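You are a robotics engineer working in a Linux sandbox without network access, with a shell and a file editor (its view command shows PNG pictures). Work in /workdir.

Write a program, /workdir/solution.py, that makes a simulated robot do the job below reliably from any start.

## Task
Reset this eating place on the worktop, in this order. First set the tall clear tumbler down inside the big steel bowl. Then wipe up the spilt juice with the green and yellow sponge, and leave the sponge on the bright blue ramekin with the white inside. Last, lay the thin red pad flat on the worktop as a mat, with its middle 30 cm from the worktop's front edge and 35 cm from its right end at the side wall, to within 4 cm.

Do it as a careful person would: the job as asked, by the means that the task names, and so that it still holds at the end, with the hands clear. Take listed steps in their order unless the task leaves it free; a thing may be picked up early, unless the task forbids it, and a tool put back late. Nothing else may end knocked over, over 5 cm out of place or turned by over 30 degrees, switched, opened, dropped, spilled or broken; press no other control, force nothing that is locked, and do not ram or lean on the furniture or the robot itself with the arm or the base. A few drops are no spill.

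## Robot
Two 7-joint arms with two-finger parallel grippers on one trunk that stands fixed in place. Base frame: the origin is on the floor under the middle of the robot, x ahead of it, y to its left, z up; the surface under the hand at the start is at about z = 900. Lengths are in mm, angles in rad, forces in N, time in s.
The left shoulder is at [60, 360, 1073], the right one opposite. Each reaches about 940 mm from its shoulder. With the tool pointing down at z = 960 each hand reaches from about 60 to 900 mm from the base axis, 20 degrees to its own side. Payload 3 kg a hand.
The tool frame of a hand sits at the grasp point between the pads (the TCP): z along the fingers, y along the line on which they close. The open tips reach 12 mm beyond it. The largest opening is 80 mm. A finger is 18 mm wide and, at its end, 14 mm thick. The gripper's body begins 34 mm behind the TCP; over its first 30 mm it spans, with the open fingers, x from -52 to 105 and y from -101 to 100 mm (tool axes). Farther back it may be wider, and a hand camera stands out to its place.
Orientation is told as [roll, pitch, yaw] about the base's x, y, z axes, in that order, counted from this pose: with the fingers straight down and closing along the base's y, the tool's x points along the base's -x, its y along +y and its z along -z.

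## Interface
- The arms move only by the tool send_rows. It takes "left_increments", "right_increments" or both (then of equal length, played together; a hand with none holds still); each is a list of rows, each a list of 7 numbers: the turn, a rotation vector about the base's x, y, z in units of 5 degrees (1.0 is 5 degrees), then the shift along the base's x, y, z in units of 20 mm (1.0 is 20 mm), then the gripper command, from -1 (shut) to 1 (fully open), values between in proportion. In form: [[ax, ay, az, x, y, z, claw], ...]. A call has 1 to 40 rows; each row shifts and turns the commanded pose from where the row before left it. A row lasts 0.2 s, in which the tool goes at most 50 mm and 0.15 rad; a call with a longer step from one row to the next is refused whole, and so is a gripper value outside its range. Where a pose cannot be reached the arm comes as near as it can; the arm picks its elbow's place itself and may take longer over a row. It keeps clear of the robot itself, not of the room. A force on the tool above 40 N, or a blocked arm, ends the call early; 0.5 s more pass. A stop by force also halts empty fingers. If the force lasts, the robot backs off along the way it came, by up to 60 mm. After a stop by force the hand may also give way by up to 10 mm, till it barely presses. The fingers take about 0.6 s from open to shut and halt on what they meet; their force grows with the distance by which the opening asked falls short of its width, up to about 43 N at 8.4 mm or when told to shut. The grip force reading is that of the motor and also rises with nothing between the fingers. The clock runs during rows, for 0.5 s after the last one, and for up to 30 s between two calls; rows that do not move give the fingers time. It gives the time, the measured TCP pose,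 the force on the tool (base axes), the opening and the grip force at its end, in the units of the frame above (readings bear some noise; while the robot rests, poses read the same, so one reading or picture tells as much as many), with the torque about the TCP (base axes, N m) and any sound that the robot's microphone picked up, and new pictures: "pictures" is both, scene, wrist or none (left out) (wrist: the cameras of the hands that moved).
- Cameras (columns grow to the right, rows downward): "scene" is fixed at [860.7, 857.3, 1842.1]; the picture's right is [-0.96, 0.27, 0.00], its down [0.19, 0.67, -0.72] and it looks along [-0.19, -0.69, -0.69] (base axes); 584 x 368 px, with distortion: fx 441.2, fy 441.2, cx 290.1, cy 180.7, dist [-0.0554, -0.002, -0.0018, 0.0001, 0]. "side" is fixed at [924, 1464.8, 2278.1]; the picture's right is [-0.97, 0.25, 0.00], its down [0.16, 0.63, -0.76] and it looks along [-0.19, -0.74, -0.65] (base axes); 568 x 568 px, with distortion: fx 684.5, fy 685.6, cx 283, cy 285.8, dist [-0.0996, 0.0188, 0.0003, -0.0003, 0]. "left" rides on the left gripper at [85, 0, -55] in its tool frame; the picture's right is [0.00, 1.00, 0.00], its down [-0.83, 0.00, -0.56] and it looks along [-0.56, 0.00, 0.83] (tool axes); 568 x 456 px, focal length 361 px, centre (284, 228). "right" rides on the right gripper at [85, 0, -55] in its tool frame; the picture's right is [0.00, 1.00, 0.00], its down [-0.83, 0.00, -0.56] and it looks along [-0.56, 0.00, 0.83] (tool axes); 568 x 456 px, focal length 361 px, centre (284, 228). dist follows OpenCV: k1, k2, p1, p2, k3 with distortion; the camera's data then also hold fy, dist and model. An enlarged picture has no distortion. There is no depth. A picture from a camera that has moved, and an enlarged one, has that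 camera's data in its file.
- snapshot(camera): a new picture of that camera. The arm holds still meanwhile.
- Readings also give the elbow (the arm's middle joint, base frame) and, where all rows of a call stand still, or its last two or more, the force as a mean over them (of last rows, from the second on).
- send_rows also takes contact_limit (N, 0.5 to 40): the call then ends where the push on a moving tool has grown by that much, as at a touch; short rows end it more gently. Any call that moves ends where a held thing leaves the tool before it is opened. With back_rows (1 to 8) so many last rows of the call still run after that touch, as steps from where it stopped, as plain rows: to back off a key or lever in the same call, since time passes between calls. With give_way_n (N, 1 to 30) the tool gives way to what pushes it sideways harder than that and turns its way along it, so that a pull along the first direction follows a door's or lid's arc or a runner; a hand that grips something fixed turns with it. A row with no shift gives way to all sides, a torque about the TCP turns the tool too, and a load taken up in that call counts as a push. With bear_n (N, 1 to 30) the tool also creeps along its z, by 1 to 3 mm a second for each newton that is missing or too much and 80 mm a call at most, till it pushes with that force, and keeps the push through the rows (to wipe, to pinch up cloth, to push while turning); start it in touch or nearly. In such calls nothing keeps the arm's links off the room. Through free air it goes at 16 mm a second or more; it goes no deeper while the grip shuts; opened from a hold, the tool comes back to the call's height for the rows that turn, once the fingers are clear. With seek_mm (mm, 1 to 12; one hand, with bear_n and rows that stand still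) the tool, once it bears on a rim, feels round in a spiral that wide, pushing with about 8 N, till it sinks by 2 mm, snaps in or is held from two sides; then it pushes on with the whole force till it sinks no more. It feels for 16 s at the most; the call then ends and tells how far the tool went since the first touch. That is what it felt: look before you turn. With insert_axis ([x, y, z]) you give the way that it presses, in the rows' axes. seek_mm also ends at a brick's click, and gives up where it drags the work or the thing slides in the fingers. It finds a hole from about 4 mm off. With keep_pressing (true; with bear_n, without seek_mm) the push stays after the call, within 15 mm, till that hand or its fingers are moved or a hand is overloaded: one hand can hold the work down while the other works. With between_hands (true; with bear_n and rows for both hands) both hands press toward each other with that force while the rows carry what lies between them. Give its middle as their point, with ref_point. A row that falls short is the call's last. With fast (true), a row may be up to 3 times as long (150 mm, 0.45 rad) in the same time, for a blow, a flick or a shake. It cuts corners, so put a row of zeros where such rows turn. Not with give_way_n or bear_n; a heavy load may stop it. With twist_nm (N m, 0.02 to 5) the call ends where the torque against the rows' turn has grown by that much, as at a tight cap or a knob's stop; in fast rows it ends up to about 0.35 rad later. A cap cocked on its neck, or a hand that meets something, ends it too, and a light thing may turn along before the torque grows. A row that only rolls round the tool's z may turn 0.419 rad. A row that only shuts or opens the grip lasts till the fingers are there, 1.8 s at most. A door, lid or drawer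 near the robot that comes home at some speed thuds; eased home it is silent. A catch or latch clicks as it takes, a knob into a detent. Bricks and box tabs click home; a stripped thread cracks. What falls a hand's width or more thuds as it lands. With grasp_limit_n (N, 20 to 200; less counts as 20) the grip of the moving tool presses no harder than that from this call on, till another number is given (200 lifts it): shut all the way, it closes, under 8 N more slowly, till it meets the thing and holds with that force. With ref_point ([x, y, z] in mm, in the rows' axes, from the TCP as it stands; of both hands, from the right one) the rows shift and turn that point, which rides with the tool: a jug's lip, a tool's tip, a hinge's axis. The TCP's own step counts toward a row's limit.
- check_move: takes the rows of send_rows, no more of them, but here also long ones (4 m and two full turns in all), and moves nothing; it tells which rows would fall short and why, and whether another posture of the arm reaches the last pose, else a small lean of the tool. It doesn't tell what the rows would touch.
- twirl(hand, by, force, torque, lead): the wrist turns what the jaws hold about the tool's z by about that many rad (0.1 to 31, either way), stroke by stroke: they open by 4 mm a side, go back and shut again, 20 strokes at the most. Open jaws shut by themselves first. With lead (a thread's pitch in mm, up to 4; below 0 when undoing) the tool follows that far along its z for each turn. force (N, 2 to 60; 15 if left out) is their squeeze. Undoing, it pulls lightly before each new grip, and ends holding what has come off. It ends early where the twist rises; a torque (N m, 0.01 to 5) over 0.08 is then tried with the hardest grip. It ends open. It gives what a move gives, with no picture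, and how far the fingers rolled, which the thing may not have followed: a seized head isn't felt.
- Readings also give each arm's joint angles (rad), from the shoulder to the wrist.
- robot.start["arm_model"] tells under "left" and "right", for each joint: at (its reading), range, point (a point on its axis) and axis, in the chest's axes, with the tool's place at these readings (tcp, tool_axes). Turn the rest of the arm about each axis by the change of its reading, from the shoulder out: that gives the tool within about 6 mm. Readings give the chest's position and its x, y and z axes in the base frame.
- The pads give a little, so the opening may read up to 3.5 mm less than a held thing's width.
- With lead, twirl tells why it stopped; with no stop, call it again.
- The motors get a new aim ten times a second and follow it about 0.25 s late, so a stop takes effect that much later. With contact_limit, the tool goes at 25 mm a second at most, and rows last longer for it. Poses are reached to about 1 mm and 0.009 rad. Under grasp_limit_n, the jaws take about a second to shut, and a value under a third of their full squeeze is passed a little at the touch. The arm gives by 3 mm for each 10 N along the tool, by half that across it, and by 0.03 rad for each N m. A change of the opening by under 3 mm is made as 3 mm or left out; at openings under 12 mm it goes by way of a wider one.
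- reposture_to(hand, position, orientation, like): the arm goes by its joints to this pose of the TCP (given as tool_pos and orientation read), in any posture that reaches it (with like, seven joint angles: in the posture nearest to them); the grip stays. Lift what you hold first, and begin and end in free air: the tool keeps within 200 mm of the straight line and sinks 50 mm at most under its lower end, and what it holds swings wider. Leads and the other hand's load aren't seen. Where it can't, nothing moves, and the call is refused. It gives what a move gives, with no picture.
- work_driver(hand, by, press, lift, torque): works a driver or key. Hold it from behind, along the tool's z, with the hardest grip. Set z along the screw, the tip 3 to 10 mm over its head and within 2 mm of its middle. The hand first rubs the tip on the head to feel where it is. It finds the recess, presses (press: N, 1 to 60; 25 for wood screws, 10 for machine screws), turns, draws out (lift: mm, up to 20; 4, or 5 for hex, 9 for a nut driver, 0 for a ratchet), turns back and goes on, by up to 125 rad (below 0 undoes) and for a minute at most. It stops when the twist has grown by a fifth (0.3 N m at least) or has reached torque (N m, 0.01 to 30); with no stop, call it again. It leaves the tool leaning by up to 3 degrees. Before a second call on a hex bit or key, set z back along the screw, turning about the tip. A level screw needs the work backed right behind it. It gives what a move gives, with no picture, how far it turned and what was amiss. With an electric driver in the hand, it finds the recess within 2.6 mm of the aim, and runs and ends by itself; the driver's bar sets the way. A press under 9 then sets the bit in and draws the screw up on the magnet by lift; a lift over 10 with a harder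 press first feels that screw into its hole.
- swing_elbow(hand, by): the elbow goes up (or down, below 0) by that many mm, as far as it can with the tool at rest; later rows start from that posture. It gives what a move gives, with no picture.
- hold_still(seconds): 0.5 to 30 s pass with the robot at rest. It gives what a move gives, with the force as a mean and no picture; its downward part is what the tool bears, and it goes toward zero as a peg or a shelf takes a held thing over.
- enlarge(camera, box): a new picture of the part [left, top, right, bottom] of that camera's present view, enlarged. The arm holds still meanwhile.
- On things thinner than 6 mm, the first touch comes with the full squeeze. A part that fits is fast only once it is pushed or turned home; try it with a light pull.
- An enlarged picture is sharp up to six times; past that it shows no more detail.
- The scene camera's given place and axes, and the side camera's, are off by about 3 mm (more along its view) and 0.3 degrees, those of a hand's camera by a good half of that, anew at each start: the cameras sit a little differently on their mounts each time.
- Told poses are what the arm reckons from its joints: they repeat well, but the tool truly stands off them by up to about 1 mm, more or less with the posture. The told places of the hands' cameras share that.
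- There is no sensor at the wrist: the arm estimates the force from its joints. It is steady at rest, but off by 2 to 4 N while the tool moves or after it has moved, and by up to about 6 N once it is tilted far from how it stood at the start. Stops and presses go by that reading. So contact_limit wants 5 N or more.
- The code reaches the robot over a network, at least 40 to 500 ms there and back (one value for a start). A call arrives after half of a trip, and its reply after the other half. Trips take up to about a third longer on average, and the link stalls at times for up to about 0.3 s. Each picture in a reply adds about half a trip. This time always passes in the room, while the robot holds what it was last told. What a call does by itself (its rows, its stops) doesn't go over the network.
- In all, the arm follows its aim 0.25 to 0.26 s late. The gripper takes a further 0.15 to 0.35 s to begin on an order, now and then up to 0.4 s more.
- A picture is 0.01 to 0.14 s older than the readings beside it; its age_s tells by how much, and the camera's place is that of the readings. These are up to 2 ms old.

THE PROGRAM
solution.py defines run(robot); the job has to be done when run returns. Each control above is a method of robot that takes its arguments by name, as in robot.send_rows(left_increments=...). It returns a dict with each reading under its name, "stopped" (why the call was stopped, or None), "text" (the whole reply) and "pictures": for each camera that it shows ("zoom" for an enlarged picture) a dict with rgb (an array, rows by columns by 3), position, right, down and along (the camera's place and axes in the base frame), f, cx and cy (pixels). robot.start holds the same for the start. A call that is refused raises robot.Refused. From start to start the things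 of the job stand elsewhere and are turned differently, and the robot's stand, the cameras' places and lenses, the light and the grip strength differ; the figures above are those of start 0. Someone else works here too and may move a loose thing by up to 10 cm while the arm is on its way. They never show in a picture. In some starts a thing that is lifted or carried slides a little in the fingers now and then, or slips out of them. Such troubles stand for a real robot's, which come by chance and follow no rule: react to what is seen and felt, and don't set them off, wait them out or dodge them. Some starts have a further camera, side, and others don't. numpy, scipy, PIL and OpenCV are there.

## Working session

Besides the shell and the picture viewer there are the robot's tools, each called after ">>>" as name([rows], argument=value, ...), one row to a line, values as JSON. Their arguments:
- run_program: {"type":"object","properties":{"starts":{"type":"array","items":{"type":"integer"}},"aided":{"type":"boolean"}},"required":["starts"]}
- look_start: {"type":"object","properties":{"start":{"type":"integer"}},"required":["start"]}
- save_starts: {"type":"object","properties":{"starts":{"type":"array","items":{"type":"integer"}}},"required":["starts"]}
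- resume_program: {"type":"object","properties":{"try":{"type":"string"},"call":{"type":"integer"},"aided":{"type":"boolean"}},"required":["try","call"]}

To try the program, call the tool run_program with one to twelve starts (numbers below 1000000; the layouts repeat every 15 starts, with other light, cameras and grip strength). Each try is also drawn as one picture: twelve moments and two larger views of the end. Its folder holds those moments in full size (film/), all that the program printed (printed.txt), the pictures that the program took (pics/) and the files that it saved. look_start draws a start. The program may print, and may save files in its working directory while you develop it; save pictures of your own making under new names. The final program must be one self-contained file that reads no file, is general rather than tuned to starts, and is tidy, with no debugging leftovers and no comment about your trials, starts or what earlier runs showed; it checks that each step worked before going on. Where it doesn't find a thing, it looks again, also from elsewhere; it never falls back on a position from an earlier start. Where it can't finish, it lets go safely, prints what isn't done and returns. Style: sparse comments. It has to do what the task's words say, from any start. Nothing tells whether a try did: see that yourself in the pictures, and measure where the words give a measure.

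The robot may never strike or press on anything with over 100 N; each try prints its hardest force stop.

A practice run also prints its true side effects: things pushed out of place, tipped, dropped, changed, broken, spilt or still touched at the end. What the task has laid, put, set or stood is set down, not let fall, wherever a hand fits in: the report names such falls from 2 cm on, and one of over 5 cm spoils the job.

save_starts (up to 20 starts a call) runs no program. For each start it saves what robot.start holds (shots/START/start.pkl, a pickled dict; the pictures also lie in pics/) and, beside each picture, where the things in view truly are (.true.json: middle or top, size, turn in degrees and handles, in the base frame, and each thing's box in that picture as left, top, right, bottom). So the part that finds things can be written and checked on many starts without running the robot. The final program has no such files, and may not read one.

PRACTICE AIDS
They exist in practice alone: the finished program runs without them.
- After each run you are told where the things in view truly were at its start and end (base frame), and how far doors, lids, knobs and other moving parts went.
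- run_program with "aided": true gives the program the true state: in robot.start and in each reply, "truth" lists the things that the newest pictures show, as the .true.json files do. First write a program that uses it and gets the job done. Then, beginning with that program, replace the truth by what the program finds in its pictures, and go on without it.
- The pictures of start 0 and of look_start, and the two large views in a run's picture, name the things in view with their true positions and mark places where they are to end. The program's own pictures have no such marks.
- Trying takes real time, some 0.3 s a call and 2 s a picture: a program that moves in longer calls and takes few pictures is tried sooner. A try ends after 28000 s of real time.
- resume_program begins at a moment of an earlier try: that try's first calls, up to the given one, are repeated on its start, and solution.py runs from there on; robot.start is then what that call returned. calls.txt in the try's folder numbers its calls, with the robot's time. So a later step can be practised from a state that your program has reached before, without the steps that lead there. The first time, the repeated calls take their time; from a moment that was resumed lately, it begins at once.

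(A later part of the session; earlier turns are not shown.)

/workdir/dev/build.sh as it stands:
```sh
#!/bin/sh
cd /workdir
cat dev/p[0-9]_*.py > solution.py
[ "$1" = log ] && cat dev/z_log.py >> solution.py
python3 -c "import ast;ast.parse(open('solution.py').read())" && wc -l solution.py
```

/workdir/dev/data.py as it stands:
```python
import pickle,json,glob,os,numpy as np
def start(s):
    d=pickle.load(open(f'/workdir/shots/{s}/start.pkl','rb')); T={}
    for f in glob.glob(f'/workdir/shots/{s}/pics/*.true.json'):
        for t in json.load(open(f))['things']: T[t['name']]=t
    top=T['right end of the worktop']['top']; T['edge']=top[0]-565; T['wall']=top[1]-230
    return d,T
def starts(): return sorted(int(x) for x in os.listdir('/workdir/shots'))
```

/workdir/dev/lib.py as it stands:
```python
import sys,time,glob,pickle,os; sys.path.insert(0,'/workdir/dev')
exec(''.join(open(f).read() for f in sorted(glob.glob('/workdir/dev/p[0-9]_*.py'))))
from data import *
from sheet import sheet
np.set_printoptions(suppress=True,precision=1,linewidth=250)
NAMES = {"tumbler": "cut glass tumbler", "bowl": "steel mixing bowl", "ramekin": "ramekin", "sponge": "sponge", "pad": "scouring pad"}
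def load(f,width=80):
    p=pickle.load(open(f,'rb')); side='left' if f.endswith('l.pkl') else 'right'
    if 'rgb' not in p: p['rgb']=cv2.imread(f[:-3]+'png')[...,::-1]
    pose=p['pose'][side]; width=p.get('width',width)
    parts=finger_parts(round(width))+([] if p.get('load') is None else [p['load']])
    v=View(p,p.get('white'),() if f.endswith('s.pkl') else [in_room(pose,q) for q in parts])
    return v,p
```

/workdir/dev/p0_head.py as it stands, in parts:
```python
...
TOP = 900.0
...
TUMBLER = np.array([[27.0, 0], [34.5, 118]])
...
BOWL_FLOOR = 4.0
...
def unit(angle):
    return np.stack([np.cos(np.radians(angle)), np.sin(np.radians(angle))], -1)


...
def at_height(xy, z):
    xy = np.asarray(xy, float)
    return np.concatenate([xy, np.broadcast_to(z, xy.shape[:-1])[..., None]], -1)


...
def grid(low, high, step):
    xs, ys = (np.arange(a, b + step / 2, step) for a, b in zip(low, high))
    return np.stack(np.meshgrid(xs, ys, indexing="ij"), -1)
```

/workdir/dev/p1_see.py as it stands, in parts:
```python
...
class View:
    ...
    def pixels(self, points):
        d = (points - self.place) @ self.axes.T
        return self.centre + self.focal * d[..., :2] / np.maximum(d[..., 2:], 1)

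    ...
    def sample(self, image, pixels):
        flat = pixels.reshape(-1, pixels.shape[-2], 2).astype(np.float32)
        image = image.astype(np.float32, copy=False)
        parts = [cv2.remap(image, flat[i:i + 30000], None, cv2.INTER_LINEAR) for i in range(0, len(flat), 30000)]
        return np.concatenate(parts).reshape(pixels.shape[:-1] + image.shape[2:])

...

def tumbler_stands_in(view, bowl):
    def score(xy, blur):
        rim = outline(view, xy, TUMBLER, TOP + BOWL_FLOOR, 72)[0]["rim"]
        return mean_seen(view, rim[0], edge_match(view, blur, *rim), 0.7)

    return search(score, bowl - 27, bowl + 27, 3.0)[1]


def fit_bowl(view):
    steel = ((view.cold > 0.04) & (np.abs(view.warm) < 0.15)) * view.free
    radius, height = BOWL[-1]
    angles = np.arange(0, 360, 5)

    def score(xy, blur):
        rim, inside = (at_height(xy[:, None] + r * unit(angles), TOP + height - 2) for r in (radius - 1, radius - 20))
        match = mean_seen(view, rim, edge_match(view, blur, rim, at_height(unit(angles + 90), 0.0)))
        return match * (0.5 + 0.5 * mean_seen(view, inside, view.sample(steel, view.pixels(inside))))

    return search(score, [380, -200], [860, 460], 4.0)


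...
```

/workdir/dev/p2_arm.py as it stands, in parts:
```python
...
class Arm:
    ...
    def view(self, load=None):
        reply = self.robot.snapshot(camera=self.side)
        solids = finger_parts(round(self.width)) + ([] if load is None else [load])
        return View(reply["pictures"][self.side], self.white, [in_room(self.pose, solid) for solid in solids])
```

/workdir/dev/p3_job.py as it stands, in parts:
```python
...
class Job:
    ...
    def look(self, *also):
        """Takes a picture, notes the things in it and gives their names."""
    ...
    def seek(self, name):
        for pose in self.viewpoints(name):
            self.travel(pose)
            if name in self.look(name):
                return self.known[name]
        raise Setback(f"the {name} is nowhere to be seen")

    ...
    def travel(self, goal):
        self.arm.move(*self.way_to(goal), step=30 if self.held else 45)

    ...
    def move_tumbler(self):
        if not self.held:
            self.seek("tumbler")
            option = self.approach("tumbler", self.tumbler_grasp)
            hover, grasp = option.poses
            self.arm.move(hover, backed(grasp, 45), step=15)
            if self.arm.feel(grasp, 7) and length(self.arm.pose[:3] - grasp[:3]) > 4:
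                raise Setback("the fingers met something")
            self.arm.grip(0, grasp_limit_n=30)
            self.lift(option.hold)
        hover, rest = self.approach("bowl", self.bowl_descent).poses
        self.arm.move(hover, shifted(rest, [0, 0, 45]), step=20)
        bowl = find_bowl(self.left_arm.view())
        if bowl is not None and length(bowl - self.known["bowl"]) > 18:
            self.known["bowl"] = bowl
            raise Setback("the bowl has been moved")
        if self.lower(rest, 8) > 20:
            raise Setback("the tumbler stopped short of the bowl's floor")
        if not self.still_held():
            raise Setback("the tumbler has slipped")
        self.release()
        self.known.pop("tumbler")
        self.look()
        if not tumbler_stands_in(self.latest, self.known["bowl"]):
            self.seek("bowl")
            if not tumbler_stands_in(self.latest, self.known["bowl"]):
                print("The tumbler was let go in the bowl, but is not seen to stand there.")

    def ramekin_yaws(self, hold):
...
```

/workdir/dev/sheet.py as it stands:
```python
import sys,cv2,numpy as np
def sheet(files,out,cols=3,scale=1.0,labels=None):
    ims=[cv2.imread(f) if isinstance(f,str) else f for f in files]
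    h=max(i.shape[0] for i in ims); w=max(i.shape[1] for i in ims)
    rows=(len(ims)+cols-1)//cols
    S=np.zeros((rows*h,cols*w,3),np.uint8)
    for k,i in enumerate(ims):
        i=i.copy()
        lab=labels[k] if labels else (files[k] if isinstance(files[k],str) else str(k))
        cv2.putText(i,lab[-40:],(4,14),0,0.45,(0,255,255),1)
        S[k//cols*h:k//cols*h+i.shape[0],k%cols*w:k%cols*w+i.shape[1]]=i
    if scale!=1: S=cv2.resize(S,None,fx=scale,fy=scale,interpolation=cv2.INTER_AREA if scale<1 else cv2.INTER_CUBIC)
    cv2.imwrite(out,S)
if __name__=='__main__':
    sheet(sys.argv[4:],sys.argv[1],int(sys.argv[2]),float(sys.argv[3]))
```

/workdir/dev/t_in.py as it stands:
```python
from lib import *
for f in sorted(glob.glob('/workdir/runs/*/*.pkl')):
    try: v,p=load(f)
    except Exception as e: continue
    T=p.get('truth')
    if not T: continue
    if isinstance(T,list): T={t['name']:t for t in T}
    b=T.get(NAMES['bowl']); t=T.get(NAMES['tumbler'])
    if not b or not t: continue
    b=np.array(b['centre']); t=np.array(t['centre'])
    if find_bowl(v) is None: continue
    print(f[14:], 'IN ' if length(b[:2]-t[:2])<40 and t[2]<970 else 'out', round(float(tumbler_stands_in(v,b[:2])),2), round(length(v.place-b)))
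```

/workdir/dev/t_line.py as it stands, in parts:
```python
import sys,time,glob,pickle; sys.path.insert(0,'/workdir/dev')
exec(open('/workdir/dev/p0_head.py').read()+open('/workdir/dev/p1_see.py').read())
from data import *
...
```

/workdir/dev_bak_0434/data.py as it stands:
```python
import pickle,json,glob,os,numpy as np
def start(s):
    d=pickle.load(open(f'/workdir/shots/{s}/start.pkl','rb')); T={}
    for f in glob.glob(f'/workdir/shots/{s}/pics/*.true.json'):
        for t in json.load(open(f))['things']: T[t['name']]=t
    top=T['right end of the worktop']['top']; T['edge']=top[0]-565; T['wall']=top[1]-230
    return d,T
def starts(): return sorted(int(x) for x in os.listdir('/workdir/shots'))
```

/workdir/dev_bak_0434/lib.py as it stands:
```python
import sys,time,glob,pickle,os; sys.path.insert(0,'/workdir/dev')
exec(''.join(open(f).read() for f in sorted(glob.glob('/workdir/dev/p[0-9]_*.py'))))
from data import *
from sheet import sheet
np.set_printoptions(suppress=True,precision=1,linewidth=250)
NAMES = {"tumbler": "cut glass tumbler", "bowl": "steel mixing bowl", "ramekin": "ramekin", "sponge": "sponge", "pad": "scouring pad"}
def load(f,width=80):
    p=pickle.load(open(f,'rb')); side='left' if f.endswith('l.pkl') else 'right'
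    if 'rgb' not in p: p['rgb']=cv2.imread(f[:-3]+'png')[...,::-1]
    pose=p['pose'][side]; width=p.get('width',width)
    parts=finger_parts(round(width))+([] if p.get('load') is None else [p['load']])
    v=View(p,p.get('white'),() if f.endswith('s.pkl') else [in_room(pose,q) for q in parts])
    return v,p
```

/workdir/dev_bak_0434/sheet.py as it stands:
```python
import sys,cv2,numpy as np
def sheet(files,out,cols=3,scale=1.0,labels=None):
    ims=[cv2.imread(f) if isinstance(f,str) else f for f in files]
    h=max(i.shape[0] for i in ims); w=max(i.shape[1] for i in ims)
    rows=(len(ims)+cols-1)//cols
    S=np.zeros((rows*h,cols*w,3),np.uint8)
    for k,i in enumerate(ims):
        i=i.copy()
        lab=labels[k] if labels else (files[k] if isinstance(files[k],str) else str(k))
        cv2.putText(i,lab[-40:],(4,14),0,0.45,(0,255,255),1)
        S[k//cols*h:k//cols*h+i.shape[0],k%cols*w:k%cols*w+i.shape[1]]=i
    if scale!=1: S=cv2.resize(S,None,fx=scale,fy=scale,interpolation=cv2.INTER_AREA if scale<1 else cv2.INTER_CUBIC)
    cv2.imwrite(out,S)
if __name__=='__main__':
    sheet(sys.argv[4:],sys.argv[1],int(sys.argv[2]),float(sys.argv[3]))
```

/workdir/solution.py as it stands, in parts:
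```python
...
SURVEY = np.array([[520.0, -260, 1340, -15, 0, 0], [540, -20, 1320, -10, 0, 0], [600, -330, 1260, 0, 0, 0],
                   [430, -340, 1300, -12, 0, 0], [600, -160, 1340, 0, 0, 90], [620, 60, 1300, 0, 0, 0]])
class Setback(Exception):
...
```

View /tmp/a.png

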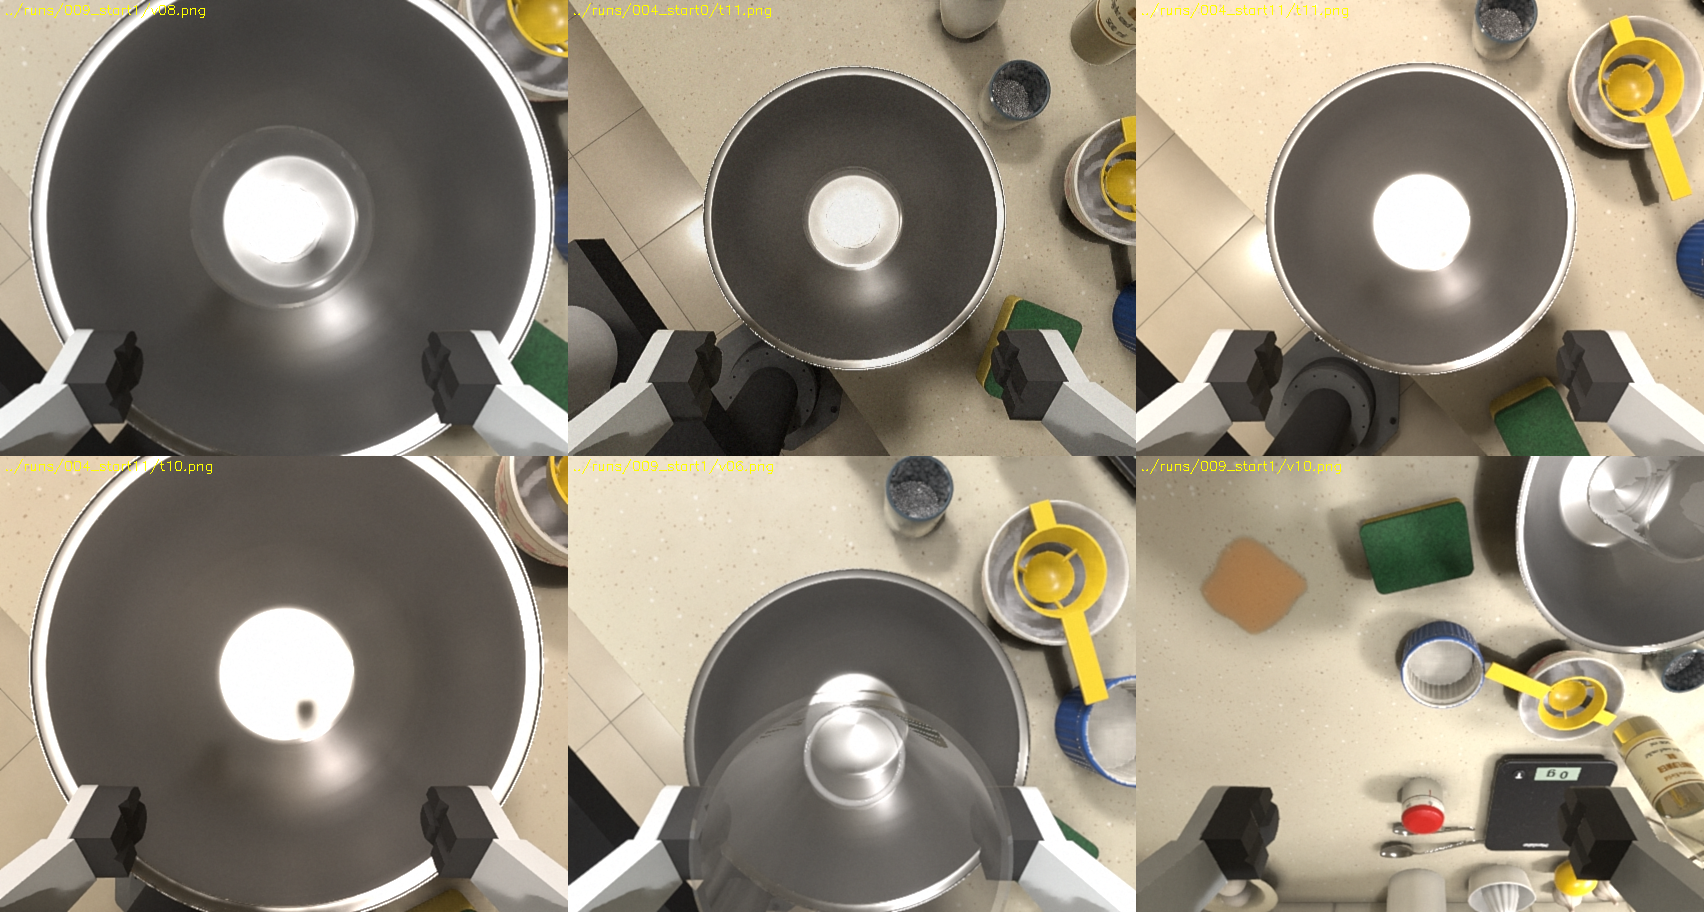

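```bash
cd /workdir; python3 - <<'EOF'
def between(path, a, b, new):
    s = open(path).read()
    i, j = s.index(a), s.index(b)
    open(path, "w").write(s[:i] + new + s[j:])
between("dev/p1_see.py", "def tumbler_stands_in(view, bowl):", "def fit_bowl(view):", '''def tumbler_stands_in(view, bowl):
    """Whether the glass's rim shows, from close above, as a step in the bowl's smooth shading."""
    radius, height = TUMBLER[-1]
    ring = unit(np.arange(0, 360, 5))
    places = grid(bowl - 24, bowl + 24, 1.0).reshape(-1, 1, 2)
    rings = (at_height(places + (radius + out) * ring, TOP + BOWL_FLOOR + height) for out in (-4.5, -1.5, 1.5, 4.5))
    a, b, c, d = (view.sample(view.light, view.pixels(points)) for points in rings)
    return np.median(np.abs(b - c) - np.abs(a - b) - np.abs(c - d), axis=1).max()


''')
EOF
cd dev; sed -i 's/round(float(tumbler_stands_in(v,b\[:2\])),2)/round(float(tumbler_stands_in(v,b[:2])),3)/; s/if find_bowl(v) is None: continue/if length(v.place-b)>330 or length(v.place[:2]-b[:2])>100: continue/' t_in.py; python3 t_in.py | sort -k2,2 -k3,3n
```

```text
004_start0/t11.pkl IN  -0.007 315
004_start14/t10.pkl IN  -0.004 221
004_start0/t8.pkl IN  0.0 153
004_start0/t9.pkl IN  0.0 153
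004_start14/t8.pkl IN  0.0 163
004_start14/t9.pkl IN  0.0 163
004_start14/t11.pkl IN  0.021 321
009_start1/v08.pkl IN  0.042 208
004_start0/t10.pkl IN  0.065 214
009_start1/v06.pkl out -0.006 288
004_start11/t6.pkl out -0.004 283
004_start0/t6.pkl out -0.003 284
004_start14/t6.pkl out -0.003 290
004_start11/t10.pkl out -0.002 209
004_start11/t11.pkl out -0.002 309
004_start0/t7.pkl out 0.0 171
004_start11/t7.pkl out 0.0 172
004_start11/t8.pkl out 0.0 148
004_start11/t9.pkl out 0.0 147
004_start14/t7.pkl out 0.0 174
```

```bash
cd /workdir/dev; python3 sheet.py /tmp/a.png 3 1 ../runs/004_start14/t10.png ../runs/004_start0/t10.png ../runs/004_start14/t11.png; python3 - <<'EOF'
from lib import *
v,p=load('/workdir/runs/004_start14/t10.pkl')
T=p['truth']
if isinstance(T,list): T={t['name']:t for t in T}
print(T[NAMES['tumbler']],T[NAMES['bowl']])
t=np.array(T[NAMES['tumbler']]['centre'])
for r in np.arange(26,44,1.0):
    pts=at_height(t[:2]+r*unit(np.arange(0,360,5)),TOP+122)
    print(r, round(float(np.median(v.sample(v.light,v.pixels(pts)))),3), end='; ')
EOF
```

```text
{'name': 'cut glass tumbler', 'centre': [579.0, 169.0, 962.0], 'size': [70.0, 68.0, 118.0], 'yaw': -130.0, 'tilt': 0, 'foot_top_z': [903.0, 1022.0]} {'name': 'steel mixing bowl', 'centre': [597.0, 157.0, 953.0], 'size': [221.0, 218.0, 106.0], 'yaw': 4.0, 'tilt': 0, 'foot_top_z': [900.0, 1006.0]}
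26.0 4.56; 27.0 4.562; 28.0 4.564; 29.0 4.567; 30.0 4.571; 31.0 4.616; 32.0 4.623; 33.0 4.616; 34.0 4.582; 35.0 4.561; 36.0 4.522; 37.0 4.512; 38.0 4.506; 39.0 4.507; 40.0 4.501; 41.0 4.502; 42.0 4.498; 43.0 4.491; 
```

View /tmp/a.png

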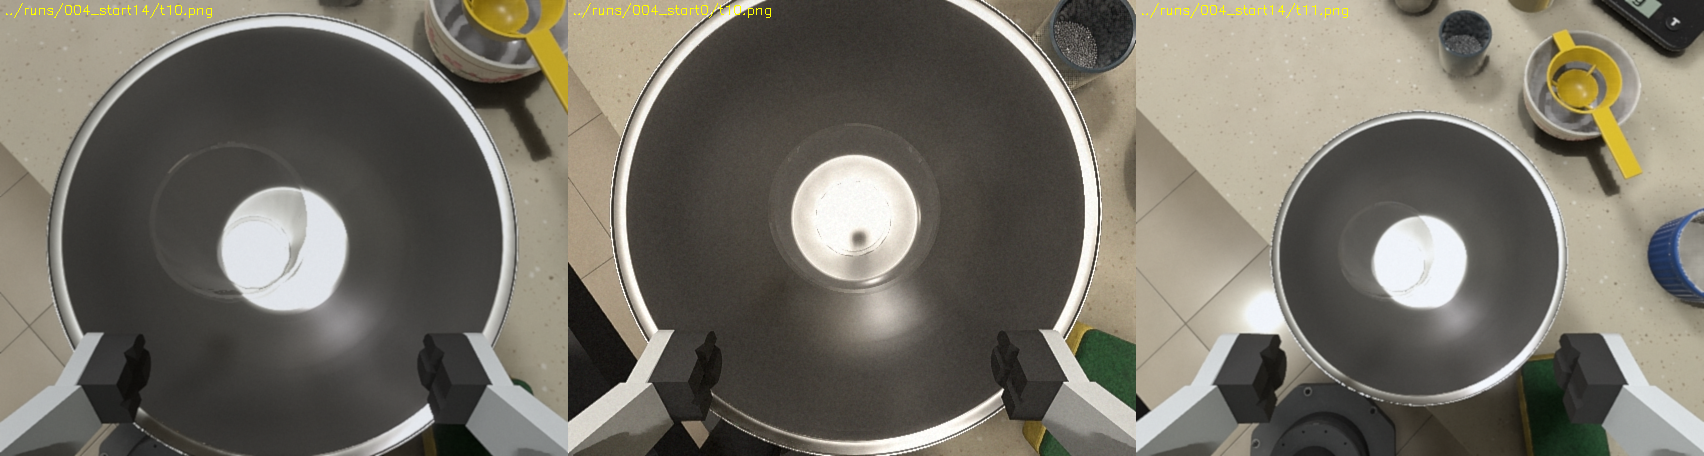

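```bash
cd /workdir; python3 - <<'EOF'
def between(path, a, b, new):
    s = open(path).read()
    i, j = s.index(a), s.index(b)
    open(path, "w").write(s[:i] + new + s[j:])
between("dev/p1_see.py", "def tumbler_stands_in(view, bowl):", "def fit_bowl(view):", '''def tumbler_stands_in(view, bowl):
    """Whether the glass's rim shows, from close above, as a pale ring in the bowl's smooth shading."""
    radius, height = TUMBLER[-1]
    ring = unit(np.arange(0, 360, 5))
    places = grid(bowl - 24, bowl + 24, 1.0).reshape(-1, 1, 2)
    rings = (at_height(places + (radius + out) * ring, TOP + BOWL_FLOOR + height) for out in (-2, 2.5, 7))
    rim, near, far = (view.sample(view.light, view.pixels(points)) for points in rings)
    return np.median(rim - 2 * near + far, axis=1).max()


''')
EOF
cd dev; python3 t_in.py | sort -k2,2 -k3,3n
```

```text
004_start14/t9.pkl IN  0.026 163
004_start0/t9.pkl IN  0.03 153
004_start14/t8.pkl IN  0.058 163
004_start14/t10.pkl IN  0.064 221
004_start0/t8.pkl IN  0.076 153
009_start1/v08.pkl IN  0.088 208
004_start0/t10.pkl IN  0.119 214
004_start0/t11.pkl IN  0.38 315
004_start14/t11.pkl IN  0.473 321
004_start11/t9.pkl out 0.013 147
004_start11/t8.pkl out 0.015 148
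004_start11/t7.pkl out 0.029 172
004_start11/t10.pkl out 0.038 209
004_start14/t7.pkl out 0.05 174
004_start0/t7.pkl out 0.066 171
009_start1/v06.pkl out 0.24 288
004_start0/t6.pkl out 0.247 284
004_start11/t6.pkl out 0.26 283
004_start14/t6.pkl out 0.318 290
004_start11/t11.pkl out 0.384 309
```

```bash
cd /workdir; python3 - <<'EOF'
s=open("dev/p1_see.py").read()
s=s.replace("for out in (-2, 2.5, 7))","for out in (-6.5, -2, 2.5, 7))").replace("    rim, near, far = (","    inside, rim, near, far = (").replace("np.median(rim - 2 * near + far, axis=1).max()","np.median(rim - near - np.maximum(inside - rim, near - far), axis=1).max()")
open("dev/p1_see.py","w").write(s)
EOF
cd dev; python3 t_in.py | sort -k2,2 -k3,3n
```

```text
004_start0/t9.pkl IN  0.0 153
004_start0/t8.pkl IN  0.001 153
004_start14/t9.pkl IN  0.004 163
004_start14/t8.pkl IN  0.048 163
004_start14/t10.pkl IN  0.056 221
009_start1/v08.pkl IN  0.072 208
004_start0/t10.pkl IN  0.081 214
004_start0/t11.pkl IN  0.112 315
004_start14/t11.pkl IN  0.257 321
004_start11/t10.pkl out 0.0 209
004_start11/t8.pkl out 0.0 148
004_start14/t7.pkl out 0.0 174
004_start11/t9.pkl out 0.006 147
004_start11/t7.pkl out 0.011 172
004_start0/t7.pkl out 0.012 171
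009_start1/v06.pkl out 0.028 288
004_start14/t6.pkl out 0.037 290
004_start11/t6.pkl out 0.038 283
004_start0/t6.pkl out 0.134 284
004_start11/t11.pkl out 0.193 309
```

```bash
cd /workdir; python3 - <<'EOF'
def sub(path, old, new):
    s = open(path).read()
    assert s.count(old) == 1, (path, old, s.count(old))
    open(path, "w").write(s.replace(old, new))
S,J,Z="dev/p1_see.py","dev/p3_job.py","dev/z_log.py"
sub(S,'''def tumbler_stands_in(view, bowl):
    """Whether the glass's rim shows, from close above, as a pale ring in the bowl's smooth shading."""''','''def glass_ring(view, bowl):
    """How clearly a tumbler's rim shows, from close above, as a pale ring in the bowl's smooth shading."""''')
sub(J,'''        if not tumbler_stands_in(self.latest, self.known["bowl"]):
            self.seek("bowl")
            if not tumbler_stands_in(self.latest, self.known["bowl"]):
                print("The tumbler was let go in the bowl, but is not seen to stand there.")
''','''        if glass_ring(self.latest, self.known["bowl"]) < 0.02:
            self.travel(SURVEY[0])
            if "tumbler" in self.look("tumbler"):
                raise Setback("the tumbler is not in the bowl")
            print("The tumbler was let go in the bowl, but is not seen to stand there.")
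''')
s=open(Z).read().replace("tumbler_stands_in","glass_ring"); open(Z,"w").write(s)
EOF
sed -i 's/tumbler_stands_in/glass_ring/' dev/t_in.py; sh dev/build.sh log; python3 -m pyflakes solution.py 2>/dev/null | head
```

```text
1131 solution.py
```

>>> run_program(starts=[8,13,9,2], aided=true)

```text
start 8: the program ran to its end; ended at 195 s after 108 calls; force stops 0; side effects: none; picture: runs/011_start8/film.png
truly, at the start (base frame, mm): cut glass tumbler middle [811.0, -203.0, 959.0], turned -128.0 degrees; steel mixing bowl middle [530.0, 170.0, 953.0], turned -90.0 degrees; sponge middle [535.0, 6.0, 916.0]; ramekin middle [700.0, 20.0, 923.0], turned -90.0 degrees; scouring pad middle [484.0, -248.0, 905.0], turned 3.0 degrees; right end of the worktop top [965.0, -320.0, 900.0], turned -90.0 degrees; oil bottle cap middle [820.0, 285.0, 1113.0], turned -80.0 degrees; yellow egg separator middle [720.0, 138.0, 944.0], turned -115.0 degrees
truly, at the end (base frame, mm): cut glass tumbler middle [530.0, 166.0, 962.0], turned -93.0 degrees; steel mixing bowl middle [530.0, 170.0, 953.0], turned -90.0 degrees; sponge middle [700.0, 18.0, 968.0]; ramekin middle [700.0, 20.0, 923.0], turned -90.0 degrees; scouring pad middle [699.0, -196.0, 905.0], turned -10.0 degrees; right end of the worktop top [965.0, -320.0, 900.0], turned -90.0 degrees
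truly, parts that move: dial turns from 0 (shut) to 355 (open) degrees: 0 at the start, 0 to 0 on the way, 0 at the end; kitchen scale tare button slides from 0 (shut) to 2 (open) mm: -0 at the start, -0 to -0 on the way, -0 at the end
All done.

start 13: the program ran to its end; ended at 571 s after 291 calls; force stops 0; side effects: none; picture: runs/011_start13/film.png
truly, at the start (base frame, mm): cut glass tumbler middle [871.0, -304.0, 959.0], turned 154.0 degrees; steel mixing bowl middle [593.0, 193.0, 953.0], turned -8.0 degrees; sponge middle [590.0, -37.0, 916.0]; ramekin middle [925.0, -25.0, 923.0], turned 177.0 degrees; scouring pad middle [601.0, -296.0, 905.0], turned -3.0 degrees; right end of the worktop top [1065.0, -320.0, 900.0], turned -90.0 degrees; oil bottle cap middle [920.0, 285.0, 1113.0], turned -80.0 degrees; yellow egg separator middle [820.0, 138.0, 944.0], turned -115.0 degrees; clean floral bowl middle [830.0, 160.0, 928.0], turned -90.0 degrees; salt pot middle [800.0, 285.0, 920.0], turned -90.0 degrees; oil bottle middle [920.0, 285.0, 1009.0], turned -80.0 degrees; lemon juice jug middle [815.0, 395.0, 940.0], turned 110.0 degrees
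truly, at the end (base frame, mm): cut glass tumbler middle [589.0, 189.0, 962.0], turned -164.0 degrees; steel mixing bowl middle [593.0, 193.0, 953.0], turned -8.0 degrees; sponge middle [785.0, -214.0, 916.0]; ramekin middle [925.0, -25.0, 923.0], turned 177.0 degrees; scouring pad middle [601.0, -296.0, 905.0], turned -3.0 degrees; right end of the worktop top [1065.0, -320.0, 900.0], turned -90.0 degrees
truly, parts that move: dial turns from 0 (shut) to 355 (open) degrees: 0 at the start, 0 to 0 on the way, 0 at the end; kitchen scale tare button slides from 0 (shut) to 2 (open) mm: -0 at the start, -0 to -0 on the way, -0 at the end
leave the sponge on the ramekin: stopped in row 1 (right hand): the held thing left the tool; the commanded pose is now the measured one
leave the sponge on the ramekin: the ramekin does not stay in sight
leave the sponge on the ramekin: the ramekin does not stay in sight
leave the sponge on the ramekin: the ramekin does not stay in sight
leave the sponge on the ramekin: the ramekin does not stay in sight
Not done: leave the sponge on the ramekin; lay the pad in its place

start 9: the program ran to its end; ended at 183 s after 107 calls; force stops 0; side effects: none; picture: runs/011_start9/film.png
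truly, at the start (base frame, mm): cut glass tumbler middle [803.0, -354.0, 959.0], turned 80.0 degrees; steel mixing bowl middle [503.0, 247.0, 953.0], turned 164.0 degrees; sponge middle [455.0, -89.0, 916.0]; ramekin middle [700.0, -30.0, 923.0], turned -90.0 degrees; scouring pad middle [467.0, -474.0, 905.0], turned -49.0 degrees; right end of the worktop top [965.0, -370.0, 900.0], turned -90.0 degrees; oil bottle cap middle [820.0, 235.0, 1113.0], turned -80.0 degrees; yellow egg separator middle [720.0, 88.0, 944.0], turned -115.0 degrees; clean floral bowl middle [730.0, 110.0, 928.0], turned -90.0 degrees; oil bottle middle [820.0, 235.0, 1009.0], turned -80.0 degrees; salt pot middle [700.0, 235.0, 920.0], turned -90.0 degrees; lemon juice jug middle [715.0, 345.0, 940.0], turned 110.0 degrees; kitchen scale tare button middle [884.0, 85.0, 919.0], slid to -0.0 (shut 0.0, open 2.0)
truly, at the end (base frame, mm): cut glass tumbler middle [503.0, 248.0, 962.0], turned 133.0 degrees; steel mixing bowl middle [503.0, 247.0, 953.0], turned 164.0 degrees; sponge middle [702.0, -34.0, 962.0]; ramekin middle [700.0, -30.0, 923.0], turned -90.0 degrees; scouring pad middle [702.0, -247.0, 905.0], turned -49.0 degrees; right end of the worktop top [965.0, -370.0, 900.0], turned -90.0 degrees
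truly, parts that move: kitchen scale tare button slides from 0 (shut) to 2 (open) mm: -0 at the start, -0 to -0 on the way, -0 at the end; dial turns from 0 (shut) to 355 (open) degrees: 0 at the start, 0 to 0 on the way, 0 at the end
All done.

start 2: the program ran to its end; ended at 177 s after 105 calls; force stops 0; side effects: none; picture: runs/011_start2/film.png
truly, at the start (base frame, mm): cut glass tumbler middle [898.0, -296.0, 959.0], turned -146.0 degrees; steel mixing bowl middle [541.0, 168.0, 953.0], turned 94.0 degrees; sponge middle [534.0, -37.0, 916.0]; ramekin middle [750.0, 20.0, 923.0], turned -90.0 degrees; scouring pad middle [714.0, -360.0, 905.0], turned -113.0 degrees; right end of the worktop top [1015.0, -320.0, 900.0], turned -90.0 degrees; yellow egg separator middle [770.0, 138.0, 944.0], turned -115.0 degrees
truly, at the end (base frame, mm): cut glass tumbler middle [539.0, 175.0, 962.0], turned -105.0 degrees; steel mixing bowl middle [541.0, 168.0, 953.0], turned 94.0 degrees; sponge middle [748.0, 13.0, 962.0]; ramekin middle [750.0, 20.0, 923.0], turned -90.0 degrees; scouring pad middle [748.0, -201.0, 905.0], turned -113.0 degrees; right end of the worktop top [1015.0, -320.0, 900.0], turned -90.0 degrees
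truly, parts that move: dial turns from 0 (shut) to 355 (open) degrees: 0 at the start, 0 to 0 on the way, 0 at the end; kitchen scale tare button slides from 0 (shut) to 2 (open) mm: -0 at the start, -0 to -0 on the way, -0 at the end
leave the sponge on the ramekin: there is no clear way for the hand
leave the sponge on the ramekin: there is no clear way for the hand
All done.
```

```bash
cd /workdir; cut -c1-210 runs/011_start8/log.txt | grep -v "^ *[0-9]* check\|picture v" | sed -n 25,150p
```

```text
 20 t=36.3 r rows 4 {} [809.2, -203.1, 1036.2] [   0.   35. -169.] F [-1.2, 0.9, -2.5] w 69.1 gf 27.8 el [277.0, -337.0, 1316.0]  
      truth moved cut glass tumbler [811.0, -203.0, 959.0] -> [811.0, -203.0, 990.0] tilt 0
      truth moved egg [1205.0, -354.0, 926.0] -> [1164.0, -352.0, 926.0] tilt 95
      truth moved egg [1164.0, -352.0, 926.0] -> [1205.0, -354.0, 926.0] tilt 101
 21 still F [-1.2, 0.8, -2.3] w 69.1 gf 28.2
      truth moved egg [1205.0, -354.0, 926.0] -> [1164.0, -352.0, 926.0] tilt 95
      truth moved egg [1164.0, -352.0, 926.0] -> [1205.0, -354.0, 926.0] tilt 101
      choose 4 (0, array([ 527.8,  167.6, 1010.3,   23.2,   26.2,  228.4]), 80.0, None, 'gap', np.float64(97.1)) 0.0s
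 23 t=41.0 r rows 14 {} [668.9, -18.4, 1144.8] [   0.   33. -150.] F [0.1, -0.2, -2.1] w 69.1 gf 28.5 el [185.1, -313.0, 1371.0]  
      truth moved cut glass tumbler [811.0, -203.0, 989.0] -> [670.0, -18.0, 1098.0] tilt 2
 24 t=43.7 r rows 10 {} [527.7, 169.0, 1144.1] [   0.   35. -132.] F [-0.5, 1.2, -2.3] w 69.1 gf 27.8 el [170.8, -275.1, 1368.1]  
      truth moved cut glass tumbler [670.0, -18.0, 1098.0] -> [529.0, 169.0, 1098.0] tilt 1
      look ('bowl',) bowl[-2.  -1.7] ramekin[-0.1  0.3] 0.8s
 26 t=46.5 r rows 6 {} [525.8, 166.4, 1055.9] [   0.   35. -131.] F [-0.7, 1.8, -2.8] w 69.1 gf 27.9 el [197.2, -262.9, 1353.0]  
      truth moved cut glass tumbler [529.0, 169.0, 1098.0] -> [527.0, 166.0, 1010.0] tilt 1
 28 t=48.4 r rows 2 {} [526.8, 166.3, 1031.2] [  -0.   35. -132.] F [-0.6, 2.1, -1.5] w 69.1 gf 27.6 el [206.0, -257.0, 1346.1]  
      truth moved cut glass tumbler [528.0, 166.0, 1009.0] -> [528.0, 167.0, 985.0] tilt 1
 29 t=50.8 r rows 8 {'contact_limit': 5} [527.4, 166.4, 1009.2] [   0.   35. -131.] F [-1.0, 1.3, -0.7] w 69.1 gf 27.4 el [215.1, -251.1, 1338.9] stopped in row 8 (right hand): the force on the tool changed by 
      truth moved cut glass tumbler [528.0, 167.0, 985.0] -> [529.0, 166.0, 963.0] tilt 1
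 30 still F [-1.0, 1.3, -1.0] w 69.1 gf 27.8
 31 t=53.0 r rows 1 {} [527.5, 166.5, 1009.7] [   0.   35. -131.] F [-1.2, 2.0, 0.7] w 79.9 gf 0.1 el [215.1, -251.1, 1338.9]  
 32 t=54.6 r rows 5 {} [500.3, 136.5, 1066.2] [   0.   35. -131.] F [-1.4, 1.4, -1.0] w 79.9 gf 0.1 el [165.9, -282.9, 1372.1]  
      look () bowl[-0.3  0.3] 0.6s
      stands in 0.081079006
== wipe up the juice
 34 t=57.9 r rows 9 {} [578.0, 53.2, 1189.4] [   0.    0. -131.] F [-0.2, 0.9, -1.8] w 79.9 gf 0.1 el [228.1, -269.9, 1337.8]  
      look ('sponge',) bowl[-4.7  1.7] ramekin[1.2 0.7] pad[0.2 3.9] sponge[-0.6  0. ] 0.7s
      choose 120 None 0.2s
      choose 1728 (np.float64(23.2), array([520.9,   9.6, 916.9,   7.5,  13. ,  60. ]), 0, None, 'gap', np.float64(14.2)) 3.4s
 37 t=70.3 r rows 14 {} [522.0, 42.8, 1170.1] [ -7.   1. 153.] F [0.0, -1.0, 0.4] w 0.0 gf 21.9 el [149.9, -297.1, 1381.0]  
 38 t=73.8 r rows 14 {} [456.1, 29.6, 1147.1] [ -2. -15.  66.] F [1.1, 0.3, 0.0] w 0.0 gf 22.1 el [68.1, -318.9, 1396.9]  
 39 t=75.2 r rows 4 {} [451.6, 28.5, 1036.7] [ -0. -15.  60.] F [0.8, -0.2, 0.0] w 0.0 gf 22.1 el [101.1, -307.8, 1392.9]  
      look () ramekin[-1.9 -4.9] sponge[1.1 1. ] 0.7s
 41 t=77.7 r rows 5 {} [451.9, 27.5, 938.8] [  0. -15.  60.] F [-0.4, 0.1, -0.1] w 0.0 gf 22.6 el [158.8, -290.9, 1375.9]  
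 42 t=79.6 r rows 6 {'contact_limit': 5} [453.3, 27.9, 917.2] [ -0. -15.  60.] F [-0.5, 0.1, 0.6] w 0.0 gf 22.0 el [175.0, -285.2, 1369.0]  
 43 t=82.0 r rows 9 {} [520.9, 9.6, 916.5] [  0. -15.  60.] F [-1.1, 1.1, 0.1] w 0.0 gf 21.9 el [208.9, -289.0, 1355.0]  
      truth moved sponge [535.0, 6.0, 916.0] -> [587.0, -9.0, 916.0] tilt None
 44 t=82.9 r rows 1 {} [515.3, 11.7, 919.6] [  0. -15.  60.] F [0.4, 1.7, -0.2] w 0.0 gf 22.1 el [205.1, -288.9, 1356.9]  
 45 t=84.3 r rows 4 {} [514.9, 11.0, 980.0] [  0. -15.  60.] F [0.7, 1.2, -1.1] w 0.0 gf 21.6 el [168.8, -299.2, 1375.0]  
 46 t=87.1 r rows 10 {} [560.1, -66.0, 1189.1] [ 0.  0. 60.] F [0.0, 0.9, 0.7] w 79.9 gf 0.0 el [149.0, -315.0, 1383.9]  
      look ('sponge',) bowl[-1.3  3. ] ramekin[2.3 0.3] sponge[ 0.8 -0.6] 0.7s
      choose 120 (np.float64(13.1), array([587.8,  -9.6, 923. , -14.1,   5.1, -19.8]), 80.0, (0, np.float64(23.0), 15), 'gap', np.float64(8.8)) 0.2s
      choose 120 (np.float64(13.1), array([587.8,  -9.6, 923. , -14.1,   5.1, -19.8]), 80.0, (0, np.float64(23.0), 15), 'gap', np.float64(8.8)) 0.2s
 50 t=92.2 r rows 14 {} [582.3, -19.6, 1153.9] [ 3. 12. -3.] F [0.1, -1.5, -1.4] w 79.9 gf 0.1 el [217.8, -293.0, 1350.9]  
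 51 t=94.2 r rows 7 {} [587.2, -9.9, 1002.9] [  0.  15. -20.] F [0.5, 0.5, -0.2] w 79.9 gf 0.1 el [250.0, -281.9, 1327.1]  
      look ('sponge',) ramekin[ 3.1 -0.4] sponge[ 1.  -0.8] 0.7s
 53 t=96.3 r rows 3 {} [588.2, -9.5, 944.9] [  0.  15. -20.] F [-0.2, -0.3, -1.1] w 79.9 gf 0.0 el [264.9, -276.0, 1312.9]  
 54 t=98.2 r rows 6 {'contact_limit': 5} [588.0, -10.7, 923.1] [ -0.  15. -20.] F [0.3, -0.6, -1.0] w 79.9 gf 0.1 el [270.8, -273.0, 1306.0]  
 55 t=99.7 r rows 1 {} [588.3, -10.5, 924.4] [ -0.  15. -20.] F [0.5, 0.1, 0.5] w 40.6 gf 7.7 el [271.0, -273.1, 1307.0]  
 56 t=101.1 r rows 4 {} [588.4, -10.7, 954.0] [ -0.  15. -20.] F [0.4, -0.1, -0.7] w 40.3 gf 7.1 el [261.8, -276.1, 1315.1]  
      truth moved sponge [586.0, -10.0, 917.0] -> [587.0, -11.0, 944.0] tilt None
 57 still F [0.2, -0.1, -0.8] w 40.3 gf 7.5
 58 t=105.7 r rows 14 {} [611.3, -124.0, 1190.9] [  0.   5. -19.] F [-0.7, 0.3, -0.5] w 40.3 gf 7.1 el [185.9, -318.0, 1370.9]  
      truth moved sponge [586.0, -11.0, 943.0] -> [611.0, -124.0, 1181.0] tilt None
 59 t=107.1 r rows 4 {} [623.6, -180.5, 1213.5] [ -0.   0. -20.] F [-0.3, 0.1, -0.5] w 40.3 gf 7.3 el [170.0, -330.1, 1379.0]  
      truth moved sponge [611.0, -124.0, 1181.0] -> [624.0, -181.0, 1203.0] tilt None
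      look () ramekin[1.2 1.2] 0.8s
      juice 1565 [ 623.3 -180.5]
      choose 24 (np.float64(7.3), array([ 672.7, -204. ,  923. ,   -7.5,   13. ,  -60. ]), 38, None, 'gap', np.float64(11.7)) 0.2s
 62 t=111.9 r rows 14 {} [572.2, -159.2, 1063.4] [  0.  15. -60.] F [-0.3, -0.1, -0.3] w 40.3 gf 7.7 el [155.1, -334.1, 1384.0]  
      truth moved sponge [624.0, -181.0, 1203.0] -> [571.0, -158.0, 1053.0] tilt None
 63 t=113.2 r rows 3 {} [572.3, -158.8, 983.6] [  0.  15. -60.] F [0.3, -0.6, -1.5] w 40.3 gf 7.4 el [182.0, -328.0, 1373.8]  
      truth moved sponge [571.0, -158.0, 1053.0] -> [571.0, -158.0, 973.0] tilt None
 64 t=114.2 r rows 2 {} [572.5, -159.1, 944.6] [  0.  15. -60.] F [-0.9, -0.2, -0.3] w 40.3 gf 7.4 el [200.2, -324.9, 1365.9]  
      truth moved sponge [571.0, -158.0, 973.0] -> [571.0, -158.0, 934.0] tilt None
 65 t=116.3 r rows 7 {'contact_limit': 5} [573.3, -159.0, 924.8] [  0.  15. -60.] F [-0.1, -0.2, -0.7] w 40.3 gf 7.8 el [211.0, -324.3, 1360.0] stopped in row 7 (right hand): the force on the tool changed by as
      truth moved sponge [571.0, -158.0, 934.0] -> [572.0, -158.0, 917.0] tilt None
 66 t=122.6 r rows 28 {'bear_n': 6, 'insert_axis': [0, 0, -1]} [673.2, -202.4, 918.9] [  0.  15. -60.] F [-1.9, 3.5, 5.9] w 40.6 gf 7.9 el [276.0, -330.1, 1316.1]  
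      truth moved sponge [572.0, -158.0, 917.0] -> [671.0, -200.0, 916.0] tilt None
      truth moved scouring pad [484.0, -248.0, 905.0] -> [490.0, -266.0, 905.0] tilt 0
 67 t=124.0 r rows 4 {} [672.6, -204.5, 945.1] [ -0.  15. -60.] F [0.9, -1.1, -1.9] w 40.3 gf 7.3 el [266.0, -331.0, 1324.1]  
      truth moved sponge [671.0, -200.0, 916.0] -> [671.0, -203.0, 936.0] tilt None
 68 still F [0.8, -0.8, -2.2] w 40.3 gf 6.8
 69 t=128.4 r rows 13 {} [623.7, -179.9, 1214.3] [  0.   0. -60.] F [0.2, 0.6, -0.4] w 40.3 gf 6.9 el [168.2, -328.9, 1380.1]  
      truth moved sponge [671.0, -203.0, 935.0] -> [624.0, -181.0, 1204.0] tilt None
      look () pad[0.1 0.1] 0.5s
      juice 0 
== leave the sponge on the ramekin
 71 t=132.3 r rows 12 {} [676.4, 8.2, 1212.8] [  6.   0. -59.] F [-0.6, 0.9, -1.3] w 40.3 gf 7.3 el [265.0, -252.0, 1303.1]  
      truth moved sponge [624.0, -181.0, 1204.0] -> [677.0, 8.0, 1202.0] tilt None
      look ('ramekin',) ramekin[ 1.2 -0.1] 0.6s
      choose 147 (np.float64(0.0), array([701.2,  19.9, 969. ,  -7.5,  13. , -60. ]), 72, None, 'gap', np.float64(9.9)) 0.5s
 74 t=136.2 r rows 9 {} [734.9, -39.0, 1060.8] [  0.  15. -60.] F [0.1, -0.2, -0.6] w 40.3 gf 7.3 el [319.8, -276.1, 1251.0]  
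      truth moved sponge [677.0, 8.0, 1202.0] -> [734.0, -38.0, 1051.0] tilt None
      look ('ramekin',) ramekin[ 0.4 -0.5] 0.7s
 76 t=138.8 r rows 5 {} [700.7, 20.1, 1003.4] [  0.  15. -60.] F [0.8, -0.2, -0.1] w 40.3 gf 7.2 el [309.8, -258.0, 1257.0]  
      truth moved sponge [734.0, -38.0, 1051.0] -> [700.0, 21.0, 993.0] tilt None
 77 t=139.6 r rows 1 {} [700.5, 18.8, 991.9] [  0.  15. -60.] F [-0.3, 0.4, 0.1] w 40.3 gf 7.1 el [311.0, -258.0, 1255.0]  
      truth moved sponge [700.0, 21.0, 993.0] -> [699.0, 20.0, 982.0] tilt None
 78 t=141.6 r rows 7 {'contact_limit': 5} [700.8, 19.8, 966.4] [  0.  15. -60.] F [0.2, -0.4, 3.6] w 40.3 gf 7.6 el [315.0, -256.1, 1249.0]  
      truth moved sponge [699.0, 20.0, 982.0] -> [699.0, 21.0, 961.0] tilt None
      truth moved yellow egg separator [720.0, 138.0, 944.0] -> [721.0, 139.0, 949.0] tilt 10
 79 t=142.9 r rows 1 {} [700.2, 19.6, 964.5] [ -0.  15. -60.] F [0.7, -0.6, 0.1] w 72.5 gf 0.0 el [315.0, -256.1, 1247.9]  
      truth moved sponge [699.0, 21.0, 961.0] -> [700.0, 18.0, 967.0] tilt None
      truth moved yellow egg separator [721.0, 139.0, 949.0] -> [718.0, 138.0, 944.0] tilt 1
 80 t=144.5 r rows 5 {} [700.4, 19.6, 1025.2] [ -0.  15. -60.] F [0.2, -0.1, -0.5] w 72.5 gf 0.1 el [307.0, -258.2, 1260.0]  
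 81 t=146.5 r rows 7 {} [646.3, 63.5, 1187.6] [  6.   0. -60.] F [-0.5, 0.9, 0.3] w 72.5 gf 0.0 el [253.0, -235.0, 1305.0]  
      look ('sponge',) sponge[ 0.8 -4.6] 0.6s
== lay the pad in its place
 83 t=150.3 r rows 11 {} [457.6, -210.6, 1189.2] [  0.  -0. -60.] F [0.1, 0.8, 0.8] w 72.5 gf 0.0 el [2.9, -370.0, 1393.9]  
      look ('pad',) pad[-0.3 -0.4] 0.6s
      choose 702 (np.float64(8.9), array([ 598.9, -285.7,  915. ,    0. ,    0. ,  -10. ]), 54, None, 'gap', np.float64(51.0)) 0.0s
 86 t=155.5 r rows 14 {} [396.2, -249.8, 1035.1] [  0.   0. -10.] F [-0.3, 0.5, 0.6] w 54.5 gf 0.0 el [-29.0, -410.2, 1383.0]  
      look () pad[-0.7 -0.5] 0.6s
 88 t=158.0 r rows 5 {} [396.2, -250.1, 937.4] [  0.  -0. -10.] F [0.2, -0.2, 0.5] w 54.5 gf 0.0 el [31.1, -382.8, 1398.0]  
 89 t=159.8 r rows 6 {'contact_limit': 5} [396.8, -250.3, 914.8] [ -0.  -0. -10.] F [0.9, 0.2, -0.3] w 54.5 gf 0.1 el [52.1, -373.9, 1399.1]  
 90 t=163.3 r rows 14 {} [510.1, -271.0, 915.2] [  0.   0. -10.] F [-0.8, -0.1, 0.0] w 54.5 gf 0.0 el [142.0, -343.9, 1389.1]  
      truth moved scouring pad [490.0, -266.0, 905.0] -> [594.0, -285.0, 905.0] tilt 0
 91 t=166.0 r rows 10 {} [598.6, -286.3, 914.3] [ -0.   0. -10.] F [0.3, 0.7, 0.9] w 54.5 gf 0.1 el [203.9, -328.1, 1364.1]  
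      truth moved scouring pad [594.0, -285.0, 905.0] -> [682.0, -299.0, 905.0] tilt 0
 92 t=166.8 r rows 1 {} [593.2, -284.8, 917.7] [  0.  -0. -10.] F [0.8, 0.0, -0.3] w 54.5 gf 0.0 el [198.1, -328.8, 1367.1]  
 93 t=168.3 r rows 4 {} [592.8, -284.9, 977.4] [ -0.  -0. -10.] F [0.4, 1.0, -0.3] w 54.5 gf 0.1 el [168.1, -340.2, 1381.1]  
 94 t=170.5 r rows 8 {} [617.9, -288.7, 1188.7] [  0.   0. -10.] F [-0.8, 2.0, 0.5] w 79.9 gf 0.0 el [142.0, -349.9, 1389.0]  
      look ('pad',) pad[-0.5 -1.3] 0.6s
      choose 642 (np.float64(1.5), array([ 689.6, -254.1,  915. ,    0. ,    0. ,   80.1]), 76, None, 'gap', np.float64(51.0)) 0.0s
 97 t=175.4 r rows 14 {} [659.0, -353.8, 1154.8] [ 0.  0. 62.] F [-0.5, 0.4, 0.6] w 76.1 gf 0.0 el [179.9, -353.2, 1377.1]  
 98 t=177.2 r rows 6 {} [669.4, -368.9, 1034.7] [-0.  0. 80.] F [0.4, 0.0, 0.2] w 76.1 gf 0.0 el [207.9, -347.0, 1364.0]  
      look () pad[ 0.1 -1.8] 0.7s
100 t=179.8 r rows 5 {} [669.2, -369.3, 937.4] [ 0.  0. 80.] F [1.1, 0.8, 0.8] w 76.1 gf 0.0 el [242.9, -342.1, 1342.8]  
101 t=181.6 r rows 6 {'contact_limit': 5} [669.0, -369.3, 915.1] [ 0.  0. 80.] F [0.5, 1.4, 0.8] w 76.1 gf 0.0 el [252.9, -340.0, 1335.8]  
102 t=185.1 r rows 14 {} [689.0, -253.7, 914.4] [ 0.  0. 80.] F [-0.5, -0.5, -0.9] w 76.1 gf 0.0 el [265.0, -303.1, 1321.1]  
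      truth moved scouring pad [682.0, -299.0, 905.0] -> [699.0, -196.0, 905.0] tilt 0
103 t=186.2 r rows 1 {} [687.7, -259.5, 918.0] [ 0.  0. 80.] F [-0.1, 0.4, -0.6] w 76.1 gf 0.0 el [263.0, -305.9, 1323.1]  
104 t=187.6 r rows 4 {} [688.0, -260.1, 977.9] [ 0.  0. 80.] F [-1.0, 0.6, -1.1] w 76.1 gf 0.1 el [242.0, -313.0, 1340.0]  
105 t=189.3 r rows 5 {} [688.2, -259.5, 1189.0] [ 0.  0. 80.] F [0.0, 0.2, -0.4] w 79.9 gf 0.0 el [214.0, -325.9, 1359.1]  
      look ('pad',) ramekin[2.2 2.8] pad[ 1.5 -0.2] 0.8s
```

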